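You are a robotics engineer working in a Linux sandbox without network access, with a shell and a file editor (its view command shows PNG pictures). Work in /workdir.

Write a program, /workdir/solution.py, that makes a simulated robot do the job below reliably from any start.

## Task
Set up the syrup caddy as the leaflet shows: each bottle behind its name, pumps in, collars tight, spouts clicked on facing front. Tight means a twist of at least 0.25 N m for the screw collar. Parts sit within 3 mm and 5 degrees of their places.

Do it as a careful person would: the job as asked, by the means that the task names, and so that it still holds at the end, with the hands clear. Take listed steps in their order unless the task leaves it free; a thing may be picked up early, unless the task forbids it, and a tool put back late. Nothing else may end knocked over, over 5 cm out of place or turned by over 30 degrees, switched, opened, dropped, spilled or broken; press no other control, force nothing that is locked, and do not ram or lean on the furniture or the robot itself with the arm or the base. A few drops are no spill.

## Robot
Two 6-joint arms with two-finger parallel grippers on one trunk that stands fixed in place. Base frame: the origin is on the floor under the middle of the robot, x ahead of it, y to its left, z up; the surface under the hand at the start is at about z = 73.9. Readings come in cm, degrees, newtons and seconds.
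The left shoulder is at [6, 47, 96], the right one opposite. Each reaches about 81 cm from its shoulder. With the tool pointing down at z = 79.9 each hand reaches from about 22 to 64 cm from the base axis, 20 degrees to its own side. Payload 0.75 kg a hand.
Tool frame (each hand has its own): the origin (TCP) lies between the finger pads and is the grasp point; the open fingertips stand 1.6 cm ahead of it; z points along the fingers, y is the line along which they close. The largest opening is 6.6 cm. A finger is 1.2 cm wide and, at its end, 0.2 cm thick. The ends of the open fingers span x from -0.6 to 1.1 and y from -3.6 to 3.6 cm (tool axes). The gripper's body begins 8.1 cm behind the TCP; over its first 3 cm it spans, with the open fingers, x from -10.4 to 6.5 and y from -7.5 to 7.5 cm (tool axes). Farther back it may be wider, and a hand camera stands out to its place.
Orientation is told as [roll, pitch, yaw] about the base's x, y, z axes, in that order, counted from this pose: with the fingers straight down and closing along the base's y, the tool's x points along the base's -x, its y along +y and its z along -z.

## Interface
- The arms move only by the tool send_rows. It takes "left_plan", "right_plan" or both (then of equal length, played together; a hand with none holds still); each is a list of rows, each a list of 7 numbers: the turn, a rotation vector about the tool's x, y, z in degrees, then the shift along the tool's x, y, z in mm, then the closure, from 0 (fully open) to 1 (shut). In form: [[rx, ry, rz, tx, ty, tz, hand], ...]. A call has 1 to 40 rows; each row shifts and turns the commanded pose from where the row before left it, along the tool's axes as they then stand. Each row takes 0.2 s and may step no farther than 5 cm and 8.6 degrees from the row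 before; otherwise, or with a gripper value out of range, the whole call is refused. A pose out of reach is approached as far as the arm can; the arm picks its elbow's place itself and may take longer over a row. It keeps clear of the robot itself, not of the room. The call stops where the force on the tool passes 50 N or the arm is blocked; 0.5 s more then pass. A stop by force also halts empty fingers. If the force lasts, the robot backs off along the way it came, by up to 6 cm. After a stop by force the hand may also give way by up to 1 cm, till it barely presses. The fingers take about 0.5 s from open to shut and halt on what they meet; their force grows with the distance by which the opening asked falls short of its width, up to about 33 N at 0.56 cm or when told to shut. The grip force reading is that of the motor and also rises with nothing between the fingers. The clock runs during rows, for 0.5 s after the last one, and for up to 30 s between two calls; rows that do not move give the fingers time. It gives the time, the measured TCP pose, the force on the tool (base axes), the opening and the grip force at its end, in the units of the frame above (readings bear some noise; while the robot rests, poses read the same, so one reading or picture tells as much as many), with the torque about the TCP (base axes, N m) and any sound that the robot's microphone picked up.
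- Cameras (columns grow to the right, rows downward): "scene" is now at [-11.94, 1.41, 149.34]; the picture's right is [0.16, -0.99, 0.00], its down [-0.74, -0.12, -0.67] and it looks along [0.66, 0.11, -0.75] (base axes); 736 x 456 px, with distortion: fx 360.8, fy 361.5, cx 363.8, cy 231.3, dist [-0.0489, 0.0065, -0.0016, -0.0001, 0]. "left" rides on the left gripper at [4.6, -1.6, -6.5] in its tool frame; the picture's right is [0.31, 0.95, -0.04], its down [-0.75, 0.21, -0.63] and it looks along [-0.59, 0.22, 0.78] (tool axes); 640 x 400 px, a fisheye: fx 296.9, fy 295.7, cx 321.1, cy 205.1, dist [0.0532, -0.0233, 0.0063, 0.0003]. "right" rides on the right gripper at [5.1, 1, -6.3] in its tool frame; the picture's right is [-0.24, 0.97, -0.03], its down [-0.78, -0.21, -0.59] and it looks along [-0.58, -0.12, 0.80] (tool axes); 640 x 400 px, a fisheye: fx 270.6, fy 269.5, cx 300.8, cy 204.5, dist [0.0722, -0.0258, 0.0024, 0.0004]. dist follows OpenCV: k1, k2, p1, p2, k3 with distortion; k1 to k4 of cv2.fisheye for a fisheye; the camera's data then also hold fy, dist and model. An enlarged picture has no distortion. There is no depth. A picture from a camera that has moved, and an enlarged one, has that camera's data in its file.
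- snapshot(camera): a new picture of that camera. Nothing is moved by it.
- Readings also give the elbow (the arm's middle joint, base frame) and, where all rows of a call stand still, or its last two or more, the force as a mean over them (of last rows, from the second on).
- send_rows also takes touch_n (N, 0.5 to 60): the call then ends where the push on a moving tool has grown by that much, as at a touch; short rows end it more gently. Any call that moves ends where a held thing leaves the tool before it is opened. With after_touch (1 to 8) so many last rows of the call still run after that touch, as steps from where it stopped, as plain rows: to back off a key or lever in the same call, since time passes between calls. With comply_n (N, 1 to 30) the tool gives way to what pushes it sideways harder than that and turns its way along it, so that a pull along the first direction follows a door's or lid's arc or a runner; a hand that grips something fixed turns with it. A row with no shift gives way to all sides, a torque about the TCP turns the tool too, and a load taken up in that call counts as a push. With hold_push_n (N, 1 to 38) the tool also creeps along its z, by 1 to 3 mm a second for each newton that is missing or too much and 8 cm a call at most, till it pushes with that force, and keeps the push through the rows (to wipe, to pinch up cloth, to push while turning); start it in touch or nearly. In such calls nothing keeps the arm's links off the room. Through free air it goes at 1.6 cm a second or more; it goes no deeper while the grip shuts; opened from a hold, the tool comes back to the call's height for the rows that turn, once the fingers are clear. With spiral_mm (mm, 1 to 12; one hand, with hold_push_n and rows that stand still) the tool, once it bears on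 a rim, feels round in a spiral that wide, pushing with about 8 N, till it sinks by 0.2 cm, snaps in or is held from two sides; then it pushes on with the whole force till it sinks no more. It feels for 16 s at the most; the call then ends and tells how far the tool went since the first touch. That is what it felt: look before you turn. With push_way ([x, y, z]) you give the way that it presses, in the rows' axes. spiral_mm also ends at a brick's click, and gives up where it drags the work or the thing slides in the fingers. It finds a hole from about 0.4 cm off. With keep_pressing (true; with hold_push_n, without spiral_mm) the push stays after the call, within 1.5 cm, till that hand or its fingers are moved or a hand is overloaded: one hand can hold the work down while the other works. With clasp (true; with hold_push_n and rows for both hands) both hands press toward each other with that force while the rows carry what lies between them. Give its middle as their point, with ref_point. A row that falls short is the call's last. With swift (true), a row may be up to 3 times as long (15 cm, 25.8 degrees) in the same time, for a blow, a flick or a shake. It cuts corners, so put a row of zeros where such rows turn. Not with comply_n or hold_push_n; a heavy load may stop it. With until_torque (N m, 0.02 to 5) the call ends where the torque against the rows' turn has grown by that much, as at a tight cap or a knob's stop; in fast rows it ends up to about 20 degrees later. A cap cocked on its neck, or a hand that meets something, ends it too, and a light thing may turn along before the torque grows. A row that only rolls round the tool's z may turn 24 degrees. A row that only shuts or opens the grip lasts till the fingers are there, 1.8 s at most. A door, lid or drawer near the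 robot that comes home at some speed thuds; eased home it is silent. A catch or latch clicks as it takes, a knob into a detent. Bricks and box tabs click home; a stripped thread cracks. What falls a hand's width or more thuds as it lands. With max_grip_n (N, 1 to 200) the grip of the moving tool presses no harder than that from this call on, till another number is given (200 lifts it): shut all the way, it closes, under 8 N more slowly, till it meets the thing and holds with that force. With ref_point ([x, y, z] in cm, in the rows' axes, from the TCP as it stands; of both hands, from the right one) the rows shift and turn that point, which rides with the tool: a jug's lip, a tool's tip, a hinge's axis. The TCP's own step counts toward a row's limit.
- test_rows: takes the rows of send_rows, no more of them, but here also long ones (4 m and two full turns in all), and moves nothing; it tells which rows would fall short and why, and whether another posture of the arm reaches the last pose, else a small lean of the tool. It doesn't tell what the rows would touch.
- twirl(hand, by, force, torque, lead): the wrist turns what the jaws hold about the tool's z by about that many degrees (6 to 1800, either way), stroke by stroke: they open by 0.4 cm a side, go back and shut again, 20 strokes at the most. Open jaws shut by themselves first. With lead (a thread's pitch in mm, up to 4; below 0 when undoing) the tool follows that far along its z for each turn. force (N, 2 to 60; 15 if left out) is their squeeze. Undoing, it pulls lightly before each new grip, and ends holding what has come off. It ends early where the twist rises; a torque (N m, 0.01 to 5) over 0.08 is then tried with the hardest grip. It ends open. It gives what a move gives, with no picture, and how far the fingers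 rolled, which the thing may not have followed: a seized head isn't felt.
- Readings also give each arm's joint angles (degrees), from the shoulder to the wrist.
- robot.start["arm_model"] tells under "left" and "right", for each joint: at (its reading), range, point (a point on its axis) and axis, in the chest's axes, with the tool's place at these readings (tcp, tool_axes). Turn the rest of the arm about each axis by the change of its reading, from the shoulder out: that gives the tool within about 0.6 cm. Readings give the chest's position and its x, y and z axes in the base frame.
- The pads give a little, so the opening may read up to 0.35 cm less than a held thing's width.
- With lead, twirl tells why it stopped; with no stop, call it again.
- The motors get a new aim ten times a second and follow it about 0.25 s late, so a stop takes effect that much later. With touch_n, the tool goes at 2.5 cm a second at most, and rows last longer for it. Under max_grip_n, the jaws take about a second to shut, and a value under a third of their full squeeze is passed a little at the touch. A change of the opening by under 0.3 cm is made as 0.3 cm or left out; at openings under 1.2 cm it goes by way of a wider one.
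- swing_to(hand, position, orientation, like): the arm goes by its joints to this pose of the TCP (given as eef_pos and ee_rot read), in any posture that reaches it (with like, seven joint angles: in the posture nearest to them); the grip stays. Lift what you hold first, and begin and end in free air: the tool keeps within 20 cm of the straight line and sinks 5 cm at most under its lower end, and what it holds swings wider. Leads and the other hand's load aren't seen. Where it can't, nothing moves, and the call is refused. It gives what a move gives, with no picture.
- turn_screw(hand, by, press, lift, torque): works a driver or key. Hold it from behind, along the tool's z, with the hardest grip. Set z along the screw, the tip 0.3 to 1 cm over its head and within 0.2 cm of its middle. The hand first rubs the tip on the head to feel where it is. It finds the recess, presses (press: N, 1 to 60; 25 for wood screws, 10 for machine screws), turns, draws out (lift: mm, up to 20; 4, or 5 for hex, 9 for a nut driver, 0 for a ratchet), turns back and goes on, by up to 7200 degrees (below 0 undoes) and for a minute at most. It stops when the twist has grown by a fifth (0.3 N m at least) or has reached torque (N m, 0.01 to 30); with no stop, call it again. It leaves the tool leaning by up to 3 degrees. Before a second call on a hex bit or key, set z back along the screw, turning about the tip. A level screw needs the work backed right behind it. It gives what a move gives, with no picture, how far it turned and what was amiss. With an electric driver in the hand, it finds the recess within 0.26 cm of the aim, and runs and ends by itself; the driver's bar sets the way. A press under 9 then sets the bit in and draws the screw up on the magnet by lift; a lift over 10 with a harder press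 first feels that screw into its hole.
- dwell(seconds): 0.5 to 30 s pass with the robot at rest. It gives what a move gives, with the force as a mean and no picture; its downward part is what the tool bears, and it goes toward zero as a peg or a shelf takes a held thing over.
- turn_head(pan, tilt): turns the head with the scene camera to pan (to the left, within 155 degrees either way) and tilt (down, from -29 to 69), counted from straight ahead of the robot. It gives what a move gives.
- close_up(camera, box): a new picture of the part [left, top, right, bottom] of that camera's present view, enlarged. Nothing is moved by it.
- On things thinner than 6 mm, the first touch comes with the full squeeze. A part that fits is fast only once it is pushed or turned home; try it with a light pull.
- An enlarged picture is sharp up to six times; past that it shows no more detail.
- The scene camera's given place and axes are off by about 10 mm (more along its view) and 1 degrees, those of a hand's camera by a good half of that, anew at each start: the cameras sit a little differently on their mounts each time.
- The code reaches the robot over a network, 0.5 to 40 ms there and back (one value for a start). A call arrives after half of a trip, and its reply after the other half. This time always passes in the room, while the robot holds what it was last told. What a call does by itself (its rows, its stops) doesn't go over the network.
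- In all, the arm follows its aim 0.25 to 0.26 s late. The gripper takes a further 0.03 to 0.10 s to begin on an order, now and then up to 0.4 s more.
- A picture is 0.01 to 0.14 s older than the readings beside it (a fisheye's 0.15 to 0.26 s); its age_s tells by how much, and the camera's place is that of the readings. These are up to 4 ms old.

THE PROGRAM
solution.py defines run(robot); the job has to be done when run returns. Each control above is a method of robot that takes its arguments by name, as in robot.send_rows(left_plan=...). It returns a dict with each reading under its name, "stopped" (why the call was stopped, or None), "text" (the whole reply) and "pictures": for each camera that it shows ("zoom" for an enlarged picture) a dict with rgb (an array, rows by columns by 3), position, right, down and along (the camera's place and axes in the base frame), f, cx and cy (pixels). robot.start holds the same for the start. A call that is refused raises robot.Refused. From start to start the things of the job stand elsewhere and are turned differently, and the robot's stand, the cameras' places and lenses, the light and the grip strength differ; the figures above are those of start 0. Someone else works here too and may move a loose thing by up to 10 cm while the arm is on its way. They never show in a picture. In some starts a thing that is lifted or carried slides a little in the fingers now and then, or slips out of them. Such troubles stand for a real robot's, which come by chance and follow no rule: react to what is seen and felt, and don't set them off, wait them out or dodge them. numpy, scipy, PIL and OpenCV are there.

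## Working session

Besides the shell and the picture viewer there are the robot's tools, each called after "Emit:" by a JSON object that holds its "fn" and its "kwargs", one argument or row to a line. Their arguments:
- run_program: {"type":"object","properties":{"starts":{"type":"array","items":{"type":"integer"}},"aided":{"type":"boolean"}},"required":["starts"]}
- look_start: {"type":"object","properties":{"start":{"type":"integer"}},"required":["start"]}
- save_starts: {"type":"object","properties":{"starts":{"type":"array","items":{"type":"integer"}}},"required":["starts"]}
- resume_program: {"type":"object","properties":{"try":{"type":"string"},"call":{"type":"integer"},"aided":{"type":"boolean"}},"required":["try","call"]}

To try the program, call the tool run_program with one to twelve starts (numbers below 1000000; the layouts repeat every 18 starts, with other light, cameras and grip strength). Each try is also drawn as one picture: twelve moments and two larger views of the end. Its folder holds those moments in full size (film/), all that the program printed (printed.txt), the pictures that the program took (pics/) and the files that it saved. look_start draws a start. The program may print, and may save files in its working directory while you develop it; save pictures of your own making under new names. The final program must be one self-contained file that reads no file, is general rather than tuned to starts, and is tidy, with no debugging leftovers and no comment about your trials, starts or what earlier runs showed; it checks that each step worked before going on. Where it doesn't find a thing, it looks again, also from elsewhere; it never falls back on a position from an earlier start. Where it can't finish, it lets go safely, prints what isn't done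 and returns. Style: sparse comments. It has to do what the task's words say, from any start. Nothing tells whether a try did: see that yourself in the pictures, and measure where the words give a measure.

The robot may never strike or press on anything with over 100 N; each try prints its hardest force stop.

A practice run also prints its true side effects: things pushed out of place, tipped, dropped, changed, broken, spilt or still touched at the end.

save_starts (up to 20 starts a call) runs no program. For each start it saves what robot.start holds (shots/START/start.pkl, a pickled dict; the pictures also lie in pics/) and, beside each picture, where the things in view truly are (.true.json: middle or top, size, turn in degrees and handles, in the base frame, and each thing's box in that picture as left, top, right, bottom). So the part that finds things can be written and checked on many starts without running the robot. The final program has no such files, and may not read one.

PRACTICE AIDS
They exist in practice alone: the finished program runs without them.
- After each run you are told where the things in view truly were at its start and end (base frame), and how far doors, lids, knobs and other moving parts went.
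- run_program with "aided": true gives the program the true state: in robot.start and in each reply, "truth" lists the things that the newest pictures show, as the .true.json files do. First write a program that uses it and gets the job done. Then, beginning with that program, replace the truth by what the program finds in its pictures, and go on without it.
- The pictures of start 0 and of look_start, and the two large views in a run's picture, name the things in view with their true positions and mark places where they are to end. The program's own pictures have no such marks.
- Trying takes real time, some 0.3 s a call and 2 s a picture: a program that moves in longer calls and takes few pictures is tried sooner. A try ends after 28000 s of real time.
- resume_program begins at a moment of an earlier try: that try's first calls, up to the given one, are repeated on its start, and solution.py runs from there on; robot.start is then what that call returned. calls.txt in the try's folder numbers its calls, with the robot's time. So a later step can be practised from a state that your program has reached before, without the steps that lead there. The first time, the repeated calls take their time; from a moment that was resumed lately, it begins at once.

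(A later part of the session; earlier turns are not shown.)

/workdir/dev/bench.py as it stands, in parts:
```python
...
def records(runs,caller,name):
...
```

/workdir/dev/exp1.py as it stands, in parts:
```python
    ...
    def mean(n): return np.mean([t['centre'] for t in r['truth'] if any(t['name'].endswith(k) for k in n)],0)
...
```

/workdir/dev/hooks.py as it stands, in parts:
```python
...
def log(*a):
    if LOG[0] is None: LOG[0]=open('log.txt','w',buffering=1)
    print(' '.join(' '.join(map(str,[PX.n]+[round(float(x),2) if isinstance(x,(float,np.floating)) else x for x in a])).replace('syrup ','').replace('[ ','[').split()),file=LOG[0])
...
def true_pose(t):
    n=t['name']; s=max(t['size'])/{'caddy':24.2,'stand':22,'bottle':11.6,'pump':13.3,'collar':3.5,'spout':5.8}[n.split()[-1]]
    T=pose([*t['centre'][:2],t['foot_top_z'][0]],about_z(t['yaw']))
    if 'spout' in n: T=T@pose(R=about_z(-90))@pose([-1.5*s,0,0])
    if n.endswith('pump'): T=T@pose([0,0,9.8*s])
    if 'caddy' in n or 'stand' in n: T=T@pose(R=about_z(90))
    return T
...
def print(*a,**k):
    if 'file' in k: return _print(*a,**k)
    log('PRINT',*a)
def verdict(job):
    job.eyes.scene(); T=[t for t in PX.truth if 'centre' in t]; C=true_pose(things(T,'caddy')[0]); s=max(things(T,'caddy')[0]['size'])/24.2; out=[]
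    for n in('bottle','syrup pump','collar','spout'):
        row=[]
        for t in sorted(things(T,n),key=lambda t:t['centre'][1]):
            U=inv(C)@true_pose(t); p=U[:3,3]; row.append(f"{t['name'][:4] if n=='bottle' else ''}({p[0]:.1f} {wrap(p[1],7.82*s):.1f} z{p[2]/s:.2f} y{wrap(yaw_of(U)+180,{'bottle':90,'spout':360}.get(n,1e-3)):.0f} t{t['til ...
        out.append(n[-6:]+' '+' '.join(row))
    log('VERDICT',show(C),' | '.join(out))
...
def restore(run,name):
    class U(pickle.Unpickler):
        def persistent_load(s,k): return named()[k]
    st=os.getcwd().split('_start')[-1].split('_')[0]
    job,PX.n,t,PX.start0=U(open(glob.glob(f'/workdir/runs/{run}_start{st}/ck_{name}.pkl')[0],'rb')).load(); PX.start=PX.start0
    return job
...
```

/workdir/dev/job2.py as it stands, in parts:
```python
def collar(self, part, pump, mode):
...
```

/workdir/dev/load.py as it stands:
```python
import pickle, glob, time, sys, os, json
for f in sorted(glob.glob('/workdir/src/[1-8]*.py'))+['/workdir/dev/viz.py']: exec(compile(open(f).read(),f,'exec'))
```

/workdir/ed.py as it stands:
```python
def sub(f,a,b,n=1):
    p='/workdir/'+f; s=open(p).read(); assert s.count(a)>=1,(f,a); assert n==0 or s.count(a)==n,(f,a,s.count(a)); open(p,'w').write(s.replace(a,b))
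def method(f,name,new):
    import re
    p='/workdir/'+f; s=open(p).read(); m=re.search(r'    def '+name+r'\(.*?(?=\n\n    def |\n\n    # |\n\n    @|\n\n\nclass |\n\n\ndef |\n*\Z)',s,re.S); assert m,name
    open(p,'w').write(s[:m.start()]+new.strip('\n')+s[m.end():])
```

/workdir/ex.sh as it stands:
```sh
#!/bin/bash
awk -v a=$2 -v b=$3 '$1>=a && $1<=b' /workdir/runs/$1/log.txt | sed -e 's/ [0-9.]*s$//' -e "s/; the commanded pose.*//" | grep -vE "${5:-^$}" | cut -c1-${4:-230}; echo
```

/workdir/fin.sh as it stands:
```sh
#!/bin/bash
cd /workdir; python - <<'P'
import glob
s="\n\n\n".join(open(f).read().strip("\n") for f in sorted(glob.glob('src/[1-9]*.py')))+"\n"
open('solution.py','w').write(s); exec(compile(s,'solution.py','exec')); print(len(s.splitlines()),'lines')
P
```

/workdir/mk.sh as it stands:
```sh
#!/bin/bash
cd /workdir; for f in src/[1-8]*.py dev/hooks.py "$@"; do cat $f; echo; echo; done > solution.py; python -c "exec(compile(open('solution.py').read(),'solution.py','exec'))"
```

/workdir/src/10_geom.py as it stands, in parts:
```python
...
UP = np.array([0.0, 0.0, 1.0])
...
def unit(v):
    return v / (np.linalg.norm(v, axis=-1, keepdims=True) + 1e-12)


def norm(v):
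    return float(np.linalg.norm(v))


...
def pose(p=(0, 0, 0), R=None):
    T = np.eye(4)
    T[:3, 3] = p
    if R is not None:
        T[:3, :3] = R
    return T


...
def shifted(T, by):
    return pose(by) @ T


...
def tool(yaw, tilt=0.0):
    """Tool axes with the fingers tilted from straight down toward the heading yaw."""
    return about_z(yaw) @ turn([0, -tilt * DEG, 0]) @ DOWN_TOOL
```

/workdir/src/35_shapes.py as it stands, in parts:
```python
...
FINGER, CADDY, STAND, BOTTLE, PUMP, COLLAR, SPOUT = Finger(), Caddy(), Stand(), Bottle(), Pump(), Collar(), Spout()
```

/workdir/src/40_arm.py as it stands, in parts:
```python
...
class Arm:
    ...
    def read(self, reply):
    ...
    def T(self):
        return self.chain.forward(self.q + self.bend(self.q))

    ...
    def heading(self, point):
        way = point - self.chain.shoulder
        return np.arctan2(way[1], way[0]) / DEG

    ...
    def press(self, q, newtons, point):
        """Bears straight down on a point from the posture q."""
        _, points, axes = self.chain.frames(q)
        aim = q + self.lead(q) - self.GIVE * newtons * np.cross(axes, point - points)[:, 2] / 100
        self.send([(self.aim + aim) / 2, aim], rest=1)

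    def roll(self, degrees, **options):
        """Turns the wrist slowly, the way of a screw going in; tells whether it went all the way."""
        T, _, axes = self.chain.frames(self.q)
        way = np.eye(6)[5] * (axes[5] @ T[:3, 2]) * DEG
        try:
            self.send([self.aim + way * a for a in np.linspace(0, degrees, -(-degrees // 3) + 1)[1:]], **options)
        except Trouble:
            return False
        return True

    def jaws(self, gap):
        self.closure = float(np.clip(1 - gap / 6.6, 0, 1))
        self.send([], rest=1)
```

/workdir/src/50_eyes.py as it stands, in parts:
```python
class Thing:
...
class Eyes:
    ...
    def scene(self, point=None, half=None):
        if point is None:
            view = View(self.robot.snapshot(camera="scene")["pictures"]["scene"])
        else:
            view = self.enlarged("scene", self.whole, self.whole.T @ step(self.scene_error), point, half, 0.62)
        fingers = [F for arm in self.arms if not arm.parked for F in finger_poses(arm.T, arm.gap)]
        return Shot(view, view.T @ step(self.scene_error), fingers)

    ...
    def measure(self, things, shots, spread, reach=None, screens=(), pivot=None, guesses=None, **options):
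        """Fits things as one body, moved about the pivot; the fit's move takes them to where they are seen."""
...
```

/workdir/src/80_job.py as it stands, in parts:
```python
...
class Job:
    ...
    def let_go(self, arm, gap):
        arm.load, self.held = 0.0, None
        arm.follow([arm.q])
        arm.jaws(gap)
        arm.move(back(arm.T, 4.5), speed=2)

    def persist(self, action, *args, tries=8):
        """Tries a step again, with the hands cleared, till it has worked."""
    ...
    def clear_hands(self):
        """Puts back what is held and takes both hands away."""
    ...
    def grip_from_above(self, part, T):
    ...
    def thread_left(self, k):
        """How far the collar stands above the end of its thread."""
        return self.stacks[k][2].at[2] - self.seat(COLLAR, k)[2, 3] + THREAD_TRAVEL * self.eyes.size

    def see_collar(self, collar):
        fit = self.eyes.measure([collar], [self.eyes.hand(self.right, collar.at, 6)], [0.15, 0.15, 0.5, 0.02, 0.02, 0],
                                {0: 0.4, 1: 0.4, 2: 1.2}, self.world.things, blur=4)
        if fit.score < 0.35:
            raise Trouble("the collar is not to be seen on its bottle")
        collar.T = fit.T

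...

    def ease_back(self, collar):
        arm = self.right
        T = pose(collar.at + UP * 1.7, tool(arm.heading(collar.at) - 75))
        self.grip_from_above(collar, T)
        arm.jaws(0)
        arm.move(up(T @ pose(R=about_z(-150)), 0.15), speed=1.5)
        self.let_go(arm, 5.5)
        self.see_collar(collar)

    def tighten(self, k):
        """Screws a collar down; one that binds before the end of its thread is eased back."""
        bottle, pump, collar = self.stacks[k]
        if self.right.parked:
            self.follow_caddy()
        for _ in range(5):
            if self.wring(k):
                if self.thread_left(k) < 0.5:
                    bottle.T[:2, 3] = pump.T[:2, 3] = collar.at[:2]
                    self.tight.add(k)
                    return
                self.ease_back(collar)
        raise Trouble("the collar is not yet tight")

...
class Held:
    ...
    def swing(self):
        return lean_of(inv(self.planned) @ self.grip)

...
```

View /workdir/pics/a.png

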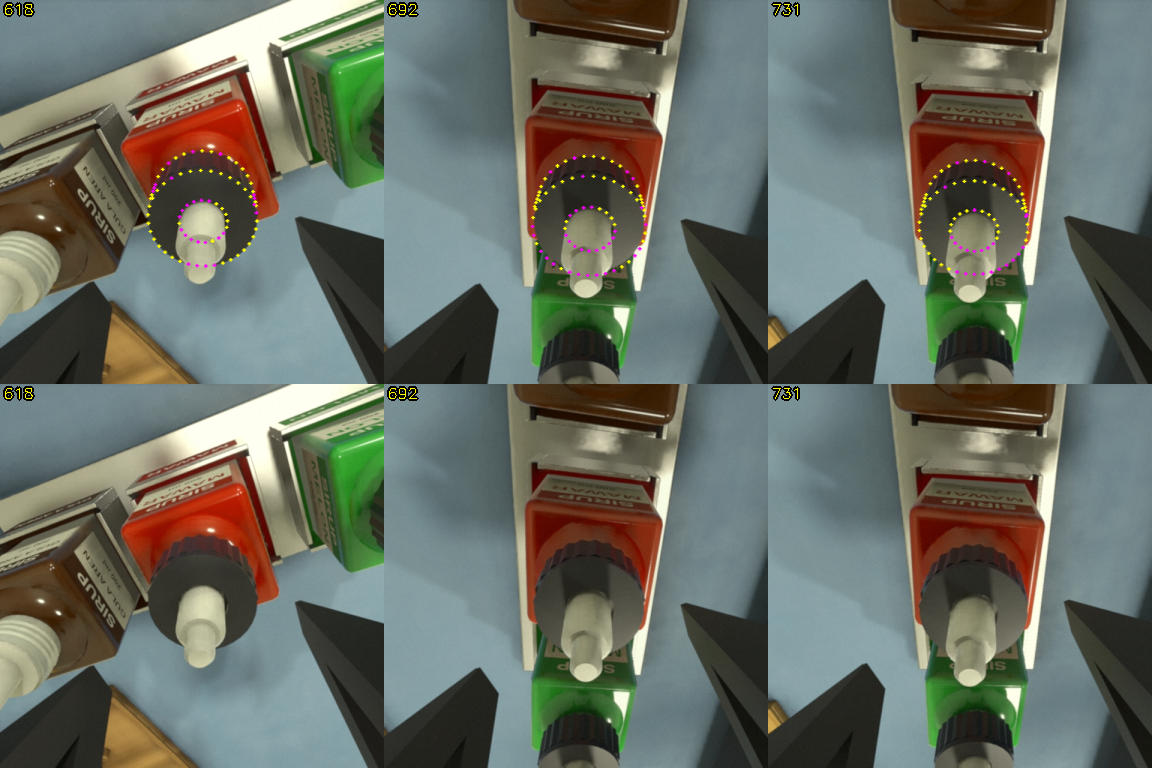

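```bash
cd /workdir && cat dev/bench.py; sed -n '39,52p;69,79p' dev/hooks.py | cut -c1-330
```

```text
# replays recorded fits offline
exec(open('/workdir/dev/load.py').read())
exec(open('/workdir/dev/hooks.py').read()); Eyes.measure=_measure; Eyes.locate=_locate; print=_print
import functools
@functools.lru_cache(None)
def files(run):
    calls=[int(l.split()[0]) for l in open(f'/workdir/runs/{run}/calls.txt') if 'snapshot' in l or 'close_up' in l]
    fs=sorted([f for f in glob.glob(f'/workdir/runs/{run}/pics/*.png') if not f.split('/')[-1].startswith('000')],key=lambda f:int(f.split('/')[-1].split('_')[0]))
    return dict(zip(calls[::-1],fs[::-1]))
def load_view(run,n):
    f=files(run)[n]; pic=json.load(open(f[:-3]+'json')); pic['rgb']=cv2.imread(f)[...,::-1]; return View(pic)
def records(runs,caller,name):
    for d in sorted(sum([glob.glob(f'/workdir/runs/{r}_start*') for r in runs],[])):
        run=d.split('/')[-1]
        for b in pickle.load(open(d+'/bench.pkl','rb')):
            c,size,ths,shots,a,k,truth=loads(b)
            if c==caller and ths[0].shape.name==name:
                for s in shots: s.view=load_view(run,s.n)
                e=Eyes(None,None); e.size=size
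                yield run,e,ths,shots,list(a),k,truth
def draw(e,ths,shot,fit,screens=(),k=1.0,tag=''):
    v=shot.view; im=cv2.resize(v.rgb[...,::-1].astype(np.uint8),None,fx=k,fy=k,interpolation=cv2.INTER_AREA)
    S=[(v,t.shape,shot.back@fit.move@t.T@scaled(e.size),1) for t in ths]+[(v,FINGER,shot.back@F,0) for F in shot.fingers]+[(v,t.shape,shot.back@t.T@scaled(e.size),0) for t in screens if t not in ths]
    pts=[]
    for o in outlines(S,5):
        off,good=o.match(np.zeros(len(o.uv)),1.0); pts.append(o.uv*k)
        for (x,y),g in zip(o.uv,good): cv2.circle(im,(int(((x+.5)*k-.5)*16),int(((y+.5)*k-.5)*16)),16,(0,255,255) if g>.2 else (255,0,255),-1,cv2.LINE_AA,4)
    return im,np.vstack(pts)
def shot_init(s,*a,**k): _shot(s,*a,**k); s.n=PX.n
Shot.__init__=shot_init
_measure=Eyes.measure
KEEP=[]; QUIET=[0]; BENCH=[]
def measure(self,ths,shots,*a,**k):
    t0=time.process_time(); f=_measure(self,ths,shots,*a,**k)
    if not QUIET[0] and PX.truth: BENCH.append(dumps((sys._getframe(1).f_code.co_name,self.size,ths,shots,a,k,[t for t in things(PX.truth,NAMES.get(type(ths[0].shape).__name__,'?')) if 'size' in t])))
    if not QUIET[0]: log('  see',sys._getframe(1).f_code.co_name,ths[0].shape.name,len(ths),[s.n for s in shots],f'sc {f.score:.2f} seen {f.seen:.2f} x',f.x[:3],(f.x[3:]/DEG).round(1),vs(ths[0],f.T),f'{time.process_time()-t0:.1f}s')
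    for s in shots if not QUIET[0] else []:
        S=[(s.view,t.shape,s.back@f.move@t.T@scaled(self.size),1) for t in ths]+[(s.view,FINGER,s.back@F,0) for F in s.fingers]
        S+=[(s.view,t.shape,s.back@t.T@scaled(self.size),0) for t in k.get('screens',()) if t not in ths]
        KEEP.append((s.n,[(type(q[1]).__name__,q[2],q[3]) for q in S]))
    return f
Eyes.measure=measure
_locate=Eyes.locate
def locate(self,part,shot,spread,reach,screens,*a,**k):
    QUIET[0]+=1
    try: f=_locate(self,part,shot,spread,reach,screens,*a,**k)
    finally: QUIET[0]-=1
    if not QUIET[0]:
        log('  see',sys._getframe(1).f_code.co_name,part.shape.name,1,[shot.n],f'sc {f.score:.2f} seen {f.seen:.2f} x',f.x[:3],(f.x[3:]/DEG).round(1),vs(part,f.T))
        KEEP.append((shot.n,[(type(part.shape).__name__,shot.back@f.T@scaled(self.size),1)]+[('Finger',shot.back@F,0) for F in shot.fingers]))
        if PX.truth: BENCH.append(dumps((sys._getframe(1).f_code.co_name,self.size,[part],[shot],(spread,reach,screens,*a),k,[t for t in things(PX.truth,NAMES.get(type(part.shape).__name__,'?')) if 'size' in t])))
    return f
Eyes.locate=locate
```

```bash
cd /workdir && cat > t2.py <<'E'
exec(open('/workdir/dev/bench.py').read())
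A=[];B=[]
for run,e,ths,shots,a,k,truth in records(['035'],'see_collar','collar'):
    f=e.measure(ths,shots,*a,**k)
    tr=min((true_pose(t) for t in truth),key=lambda T:norm(T[:3,3]-f.T[:3,3]))
    others=[t for t in a[2] if t is not ths[0]]
    way=unit(f.T[:3,3]-shots[0].T[:3,3])
    fs=[f]+[e.measure([Thing(COLLAR,shifted(f.T,d*way))],shots,a[0],screens=others) for d in (-0.4,0.4,0.8)]
    g=max(fs,key=lambda f:f.worth)
    A.append(f.T[2,3]-tr[2,3]);B.append(g.T[2,3]-tr[2,3])
    if abs(A[-1]-B[-1])>0.05: print(run,shots[0].n,round(f.score,2),round(A[-1],2),'->',round(g.score,2),round(B[-1],2))
print(len(A),np.mean(A),np.std(A),max(A),np.mean(B),np.std(B),max(B),min(B))
E
python t2.py
```

```text
035_start234 692 0.4 0.47 -> 0.41 0.19
55 0.17112986592798105 0.1110844048514691 0.46841332180694906 0.16175027617410984 0.1066644827491348 0.39778496351937065 -0.07656169599808038
```

```bash
cd /workdir && cat > t.py <<'E'
from ed import *
f='src/80_job.py'
method(f,'ease_back','''
    def ease_back(self, collar):
        arm = self.right
        self.grip_from_above(collar, pose(collar.at + UP * 1.6, tool(arm.heading(collar.at) - 60)))
        arm.jaws(0)
        q = arm.q.copy()
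        arm.press(q, 26, collar.at)
        arm.roll(-120)
        arm.swing(np.r_[q[:5], arm.q[5]])
        self.let_go(arm, 5.5)
        self.see_collar(collar)
''')
sub(f,"                if self.thread_left(k) < 0.5:\n","                if self.thread_left(k) < 0.62:\n")
sub('src/40_arm.py',"np.linspace(0, degrees, -(-degrees // 3) + 1)","np.linspace(0, degrees, (abs(degrees) + 5) // 3)")
E
python t.py; python -c "
for d in (2,4,30,-120): print(-(-d//3)+1,(abs(d)+5)//3)"; grep CHECKPOINT runs/035_start234/log.txt | tail -5
cat > dev/main6.py <<'E'
def main(robot):
    job=restore('035','spout1')
    for k in (0,1):
        job.ease_back(job.stacks[k][2]); log('EASED',job.thread_left(k)); job.tight.discard(k)
        job.persist(job.tighten,k)
    job.clear_hands(); job.eyes.scene(); verdict(job)
E
./mk.sh dev/main6.py
```

```text
2 2
3 3
11 11
-39 41
731 CHECKPOINT collar3
867 CHECKPOINT spout1
900 CHECKPOINT spout2
929 CHECKPOINT spout3
969 CHECKPOINT end
```

Emit:
{"fn": "resume_program", "kwargs": {
  "try": "035_start234",
  "call": 867,
  "aided": true
}}

```text
start 234: the program ran to its end; ended at 1535 s after 93 calls; force stops 0; side effects: none; picture: runs/041_start234/film.png
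truly, at the start (base frame, cm): syrup caddy middle [51.6, -4.4, 76.5], turned -90.0 degrees; melon syrup bottle middle [49.7, 23.1, 80.9], turned -85.0 degrees; syrup pump middle [60.3, -24.0, 82.4], turned 9.0 degrees; rose syrup bottle middle [52.0, 15.7, 80.9], turned 84.0 degrees; syrup pump middle [61.4, -30.4, 82.4], turned -93.0 degrees; palm sugar syrup bottle middle [49.8, 31.8, 80.9], turned 54.0 degrees; syrup pump middle [62.4, -36.7, 82.4], turned -59.0 degrees; screw collar middle [55.1, -26.0, 75.6], turned -57.0 degrees; pump spout middle [47.2, -27.7, 76.1], turned -94.0 degrees; screw collar middle [55.2, -32.9, 75.6], turned 162.0 degrees; pump spout middle [47.6, -31.8, 76.1], turned 105.0 degrees; screw collar middle [56.9, -38.8, 75.6], turned 49.0 degrees; pump spout middle [47.1, -39.8, 76.1], turned 30.0 degrees; pump stand middle [54.4, -31.5, 79.8], turned -80.0 degrees; bottle board middle [51.5, 23.9, 74.5], turned -78.0 degrees
truly, at the end (base frame, cm): syrup caddy middle [31.1, -7.0, 76.5], turned -90.0 degrees; melon syrup bottle middle [31.1, 1.3, 81.1], turned -92.0 degrees; syrup pump middle [31.1, 1.3, 83.9], turned 50.0 degrees; rose syrup bottle middle [31.1, -7.1, 81.1], turned 89.0 degrees; syrup pump middle [31.2, -7.0, 83.9], turned -54.0 degrees; palm sugar syrup bottle middle [31.2, -15.3, 81.1], turned -2.0 degrees; syrup pump middle [31.2, -15.4, 83.9], turned -22.0 degrees; screw collar middle [31.1, 1.3, 86.9], turned -33.0 degrees; pump spout middle [47.2, -27.7, 76.1], turned -94.0 degrees; screw collar middle [31.1, -7.1, 86.9], turned -168.0 degrees; pump spout middle [47.6, -31.8, 76.1], turned 105.0 degrees; screw collar middle [31.2, -15.3, 86.9], turned 39.0 degrees; pump spout middle [47.1, -39.8, 76.1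], turned 30.0 degrees; napkin middle [47.8, 49.6, 75.8], its own corners [[48.1, 47.8, 73.9], [52.5, 40.6, 74.9], [50.2, 38.9, 73.9], [36.7, 57.6, 73.9]], 31% lying open
```

```bash
cd /workdir && ./ex.sh 041_start234 0 9999 150 'snapshot|close_up|glide|settle|press' | head -70
```

```text
875 jaws 0 3.53
877 roll -120 True -56.19 -0.14 8.2 86.53
880 jaws 5.5 5.5
882 see see_collar collar 1 [882] sc 0.43 seen 0.70 x [0.08 0.01 0.01] [-0.1 0.3 0. ] [31.22 -15.29 86.13] yaw -179.7 lean 0.7 | true [31.2 -15.4 86.1
882 EASED 0.16
882 TIGHTEN 0
887 jaws 0 3.56
889 roll 30 True -28.26 0.09 15.8 87.65
890 send_rows {'stopped': 'stopped in row 10 (right hand): the torque grew by the amount asked
891 roll 30 False -4.0 0.03 0.5 87.51
893 roll 4 True -1.99 0.27 14.2 87.47
895 roll 2 True 0.49 0.2 15.0 87.46
897 roll 2 True 1.88 0.31 15.8 87.46
899 roll 2 True 3.28 0.38 18.2 87.45
901 roll 2 True 5.28 0.37 18.0 87.37
903 roll 2 True 7.59 0.36 18.1 87.25
905 roll 2 True 9.56 0.4 17.3 87.2
907 jaws 5.0 4.97
909 jaws 5.5 5.47
911 see see_collar collar 1 [911] sc 0.61 seen 0.59 x [-0.04 0.07 -0. ] [-0.2 -0.3 0. ] [31.19 -15.22 86.13] yaw -179.7 lean 0.3 | true [31.2 -15.3 86
911 wring True 0.16 caddy [0.0]
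919 jaws 0 3.51
921 roll -120 True -57.1 -0.07 20.0 87.58
924 jaws 5.5 5.51
926 see see_collar collar 1 [926] sc 0.40 seen 0.73 x [-0.01 -0.05 0.08] [-0. -0.5 0. ] [31.18 -6.97 86.27] yaw -179.7 lean 0.7 | true [31.1 -7. 86.1]
926 EASED 0.3
926 TIGHTEN 1
931 jaws 0 3.51
933 roll 30 True -28.14 0.03 17.5 87.78
934 roll 30 True 1.64 0.08 16.8 87.73
935 roll 30 True 31.7 0.07 17.0 87.68
936 send_rows {'stopped': 'stopped in row 10 (right hand): the torque grew by the amount asked
937 roll 30 False 58.35 0.0 0.8 87.63
939 roll 4 True 60.95 0.23 16.1 87.56
941 roll 2 True 62.44 0.28 15.0 87.52
943 roll 2 True 64.15 0.33 15.3 87.49
945 roll 2 True 66.07 0.36 16.5 87.44
947 roll 2 True 67.67 0.35 17.1 87.41
949 roll 2 True 69.66 0.4 18.0 87.35
951 jaws 5.0 5.03
953 jaws 5.5 5.53
955 see see_collar collar 1 [955] sc 0.49 seen 0.70 x [-0.03 0.07 -0.15] [-0.1 0.2 0. ] [31.15 -6.9 86.12] yaw -179.7 lean 0.4 | true [31.1 -7.1 86. ]
955 wring True 0.15 caddy [0.0]
960 VERDICT [31.1 -7. 73.9] yaw 0.0 lean 0.0 bottle palm(0.1 0.0 z0.94 y-2 t0) rose(0.0 -0.1 z0.94 y-1 t0) melo(0.0 -0.0 z0.94 y-2 t0) | p pump (0.1 -
960 END real 242.58 cpu 2.43
```

```bash
cd /workdir && ./fin.sh && cp solution.py old/final_042.py && python -m pyflakes solution.py 2>&1 | head
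```

```text
2177 lines
python3.13: No module named pyflakes
```

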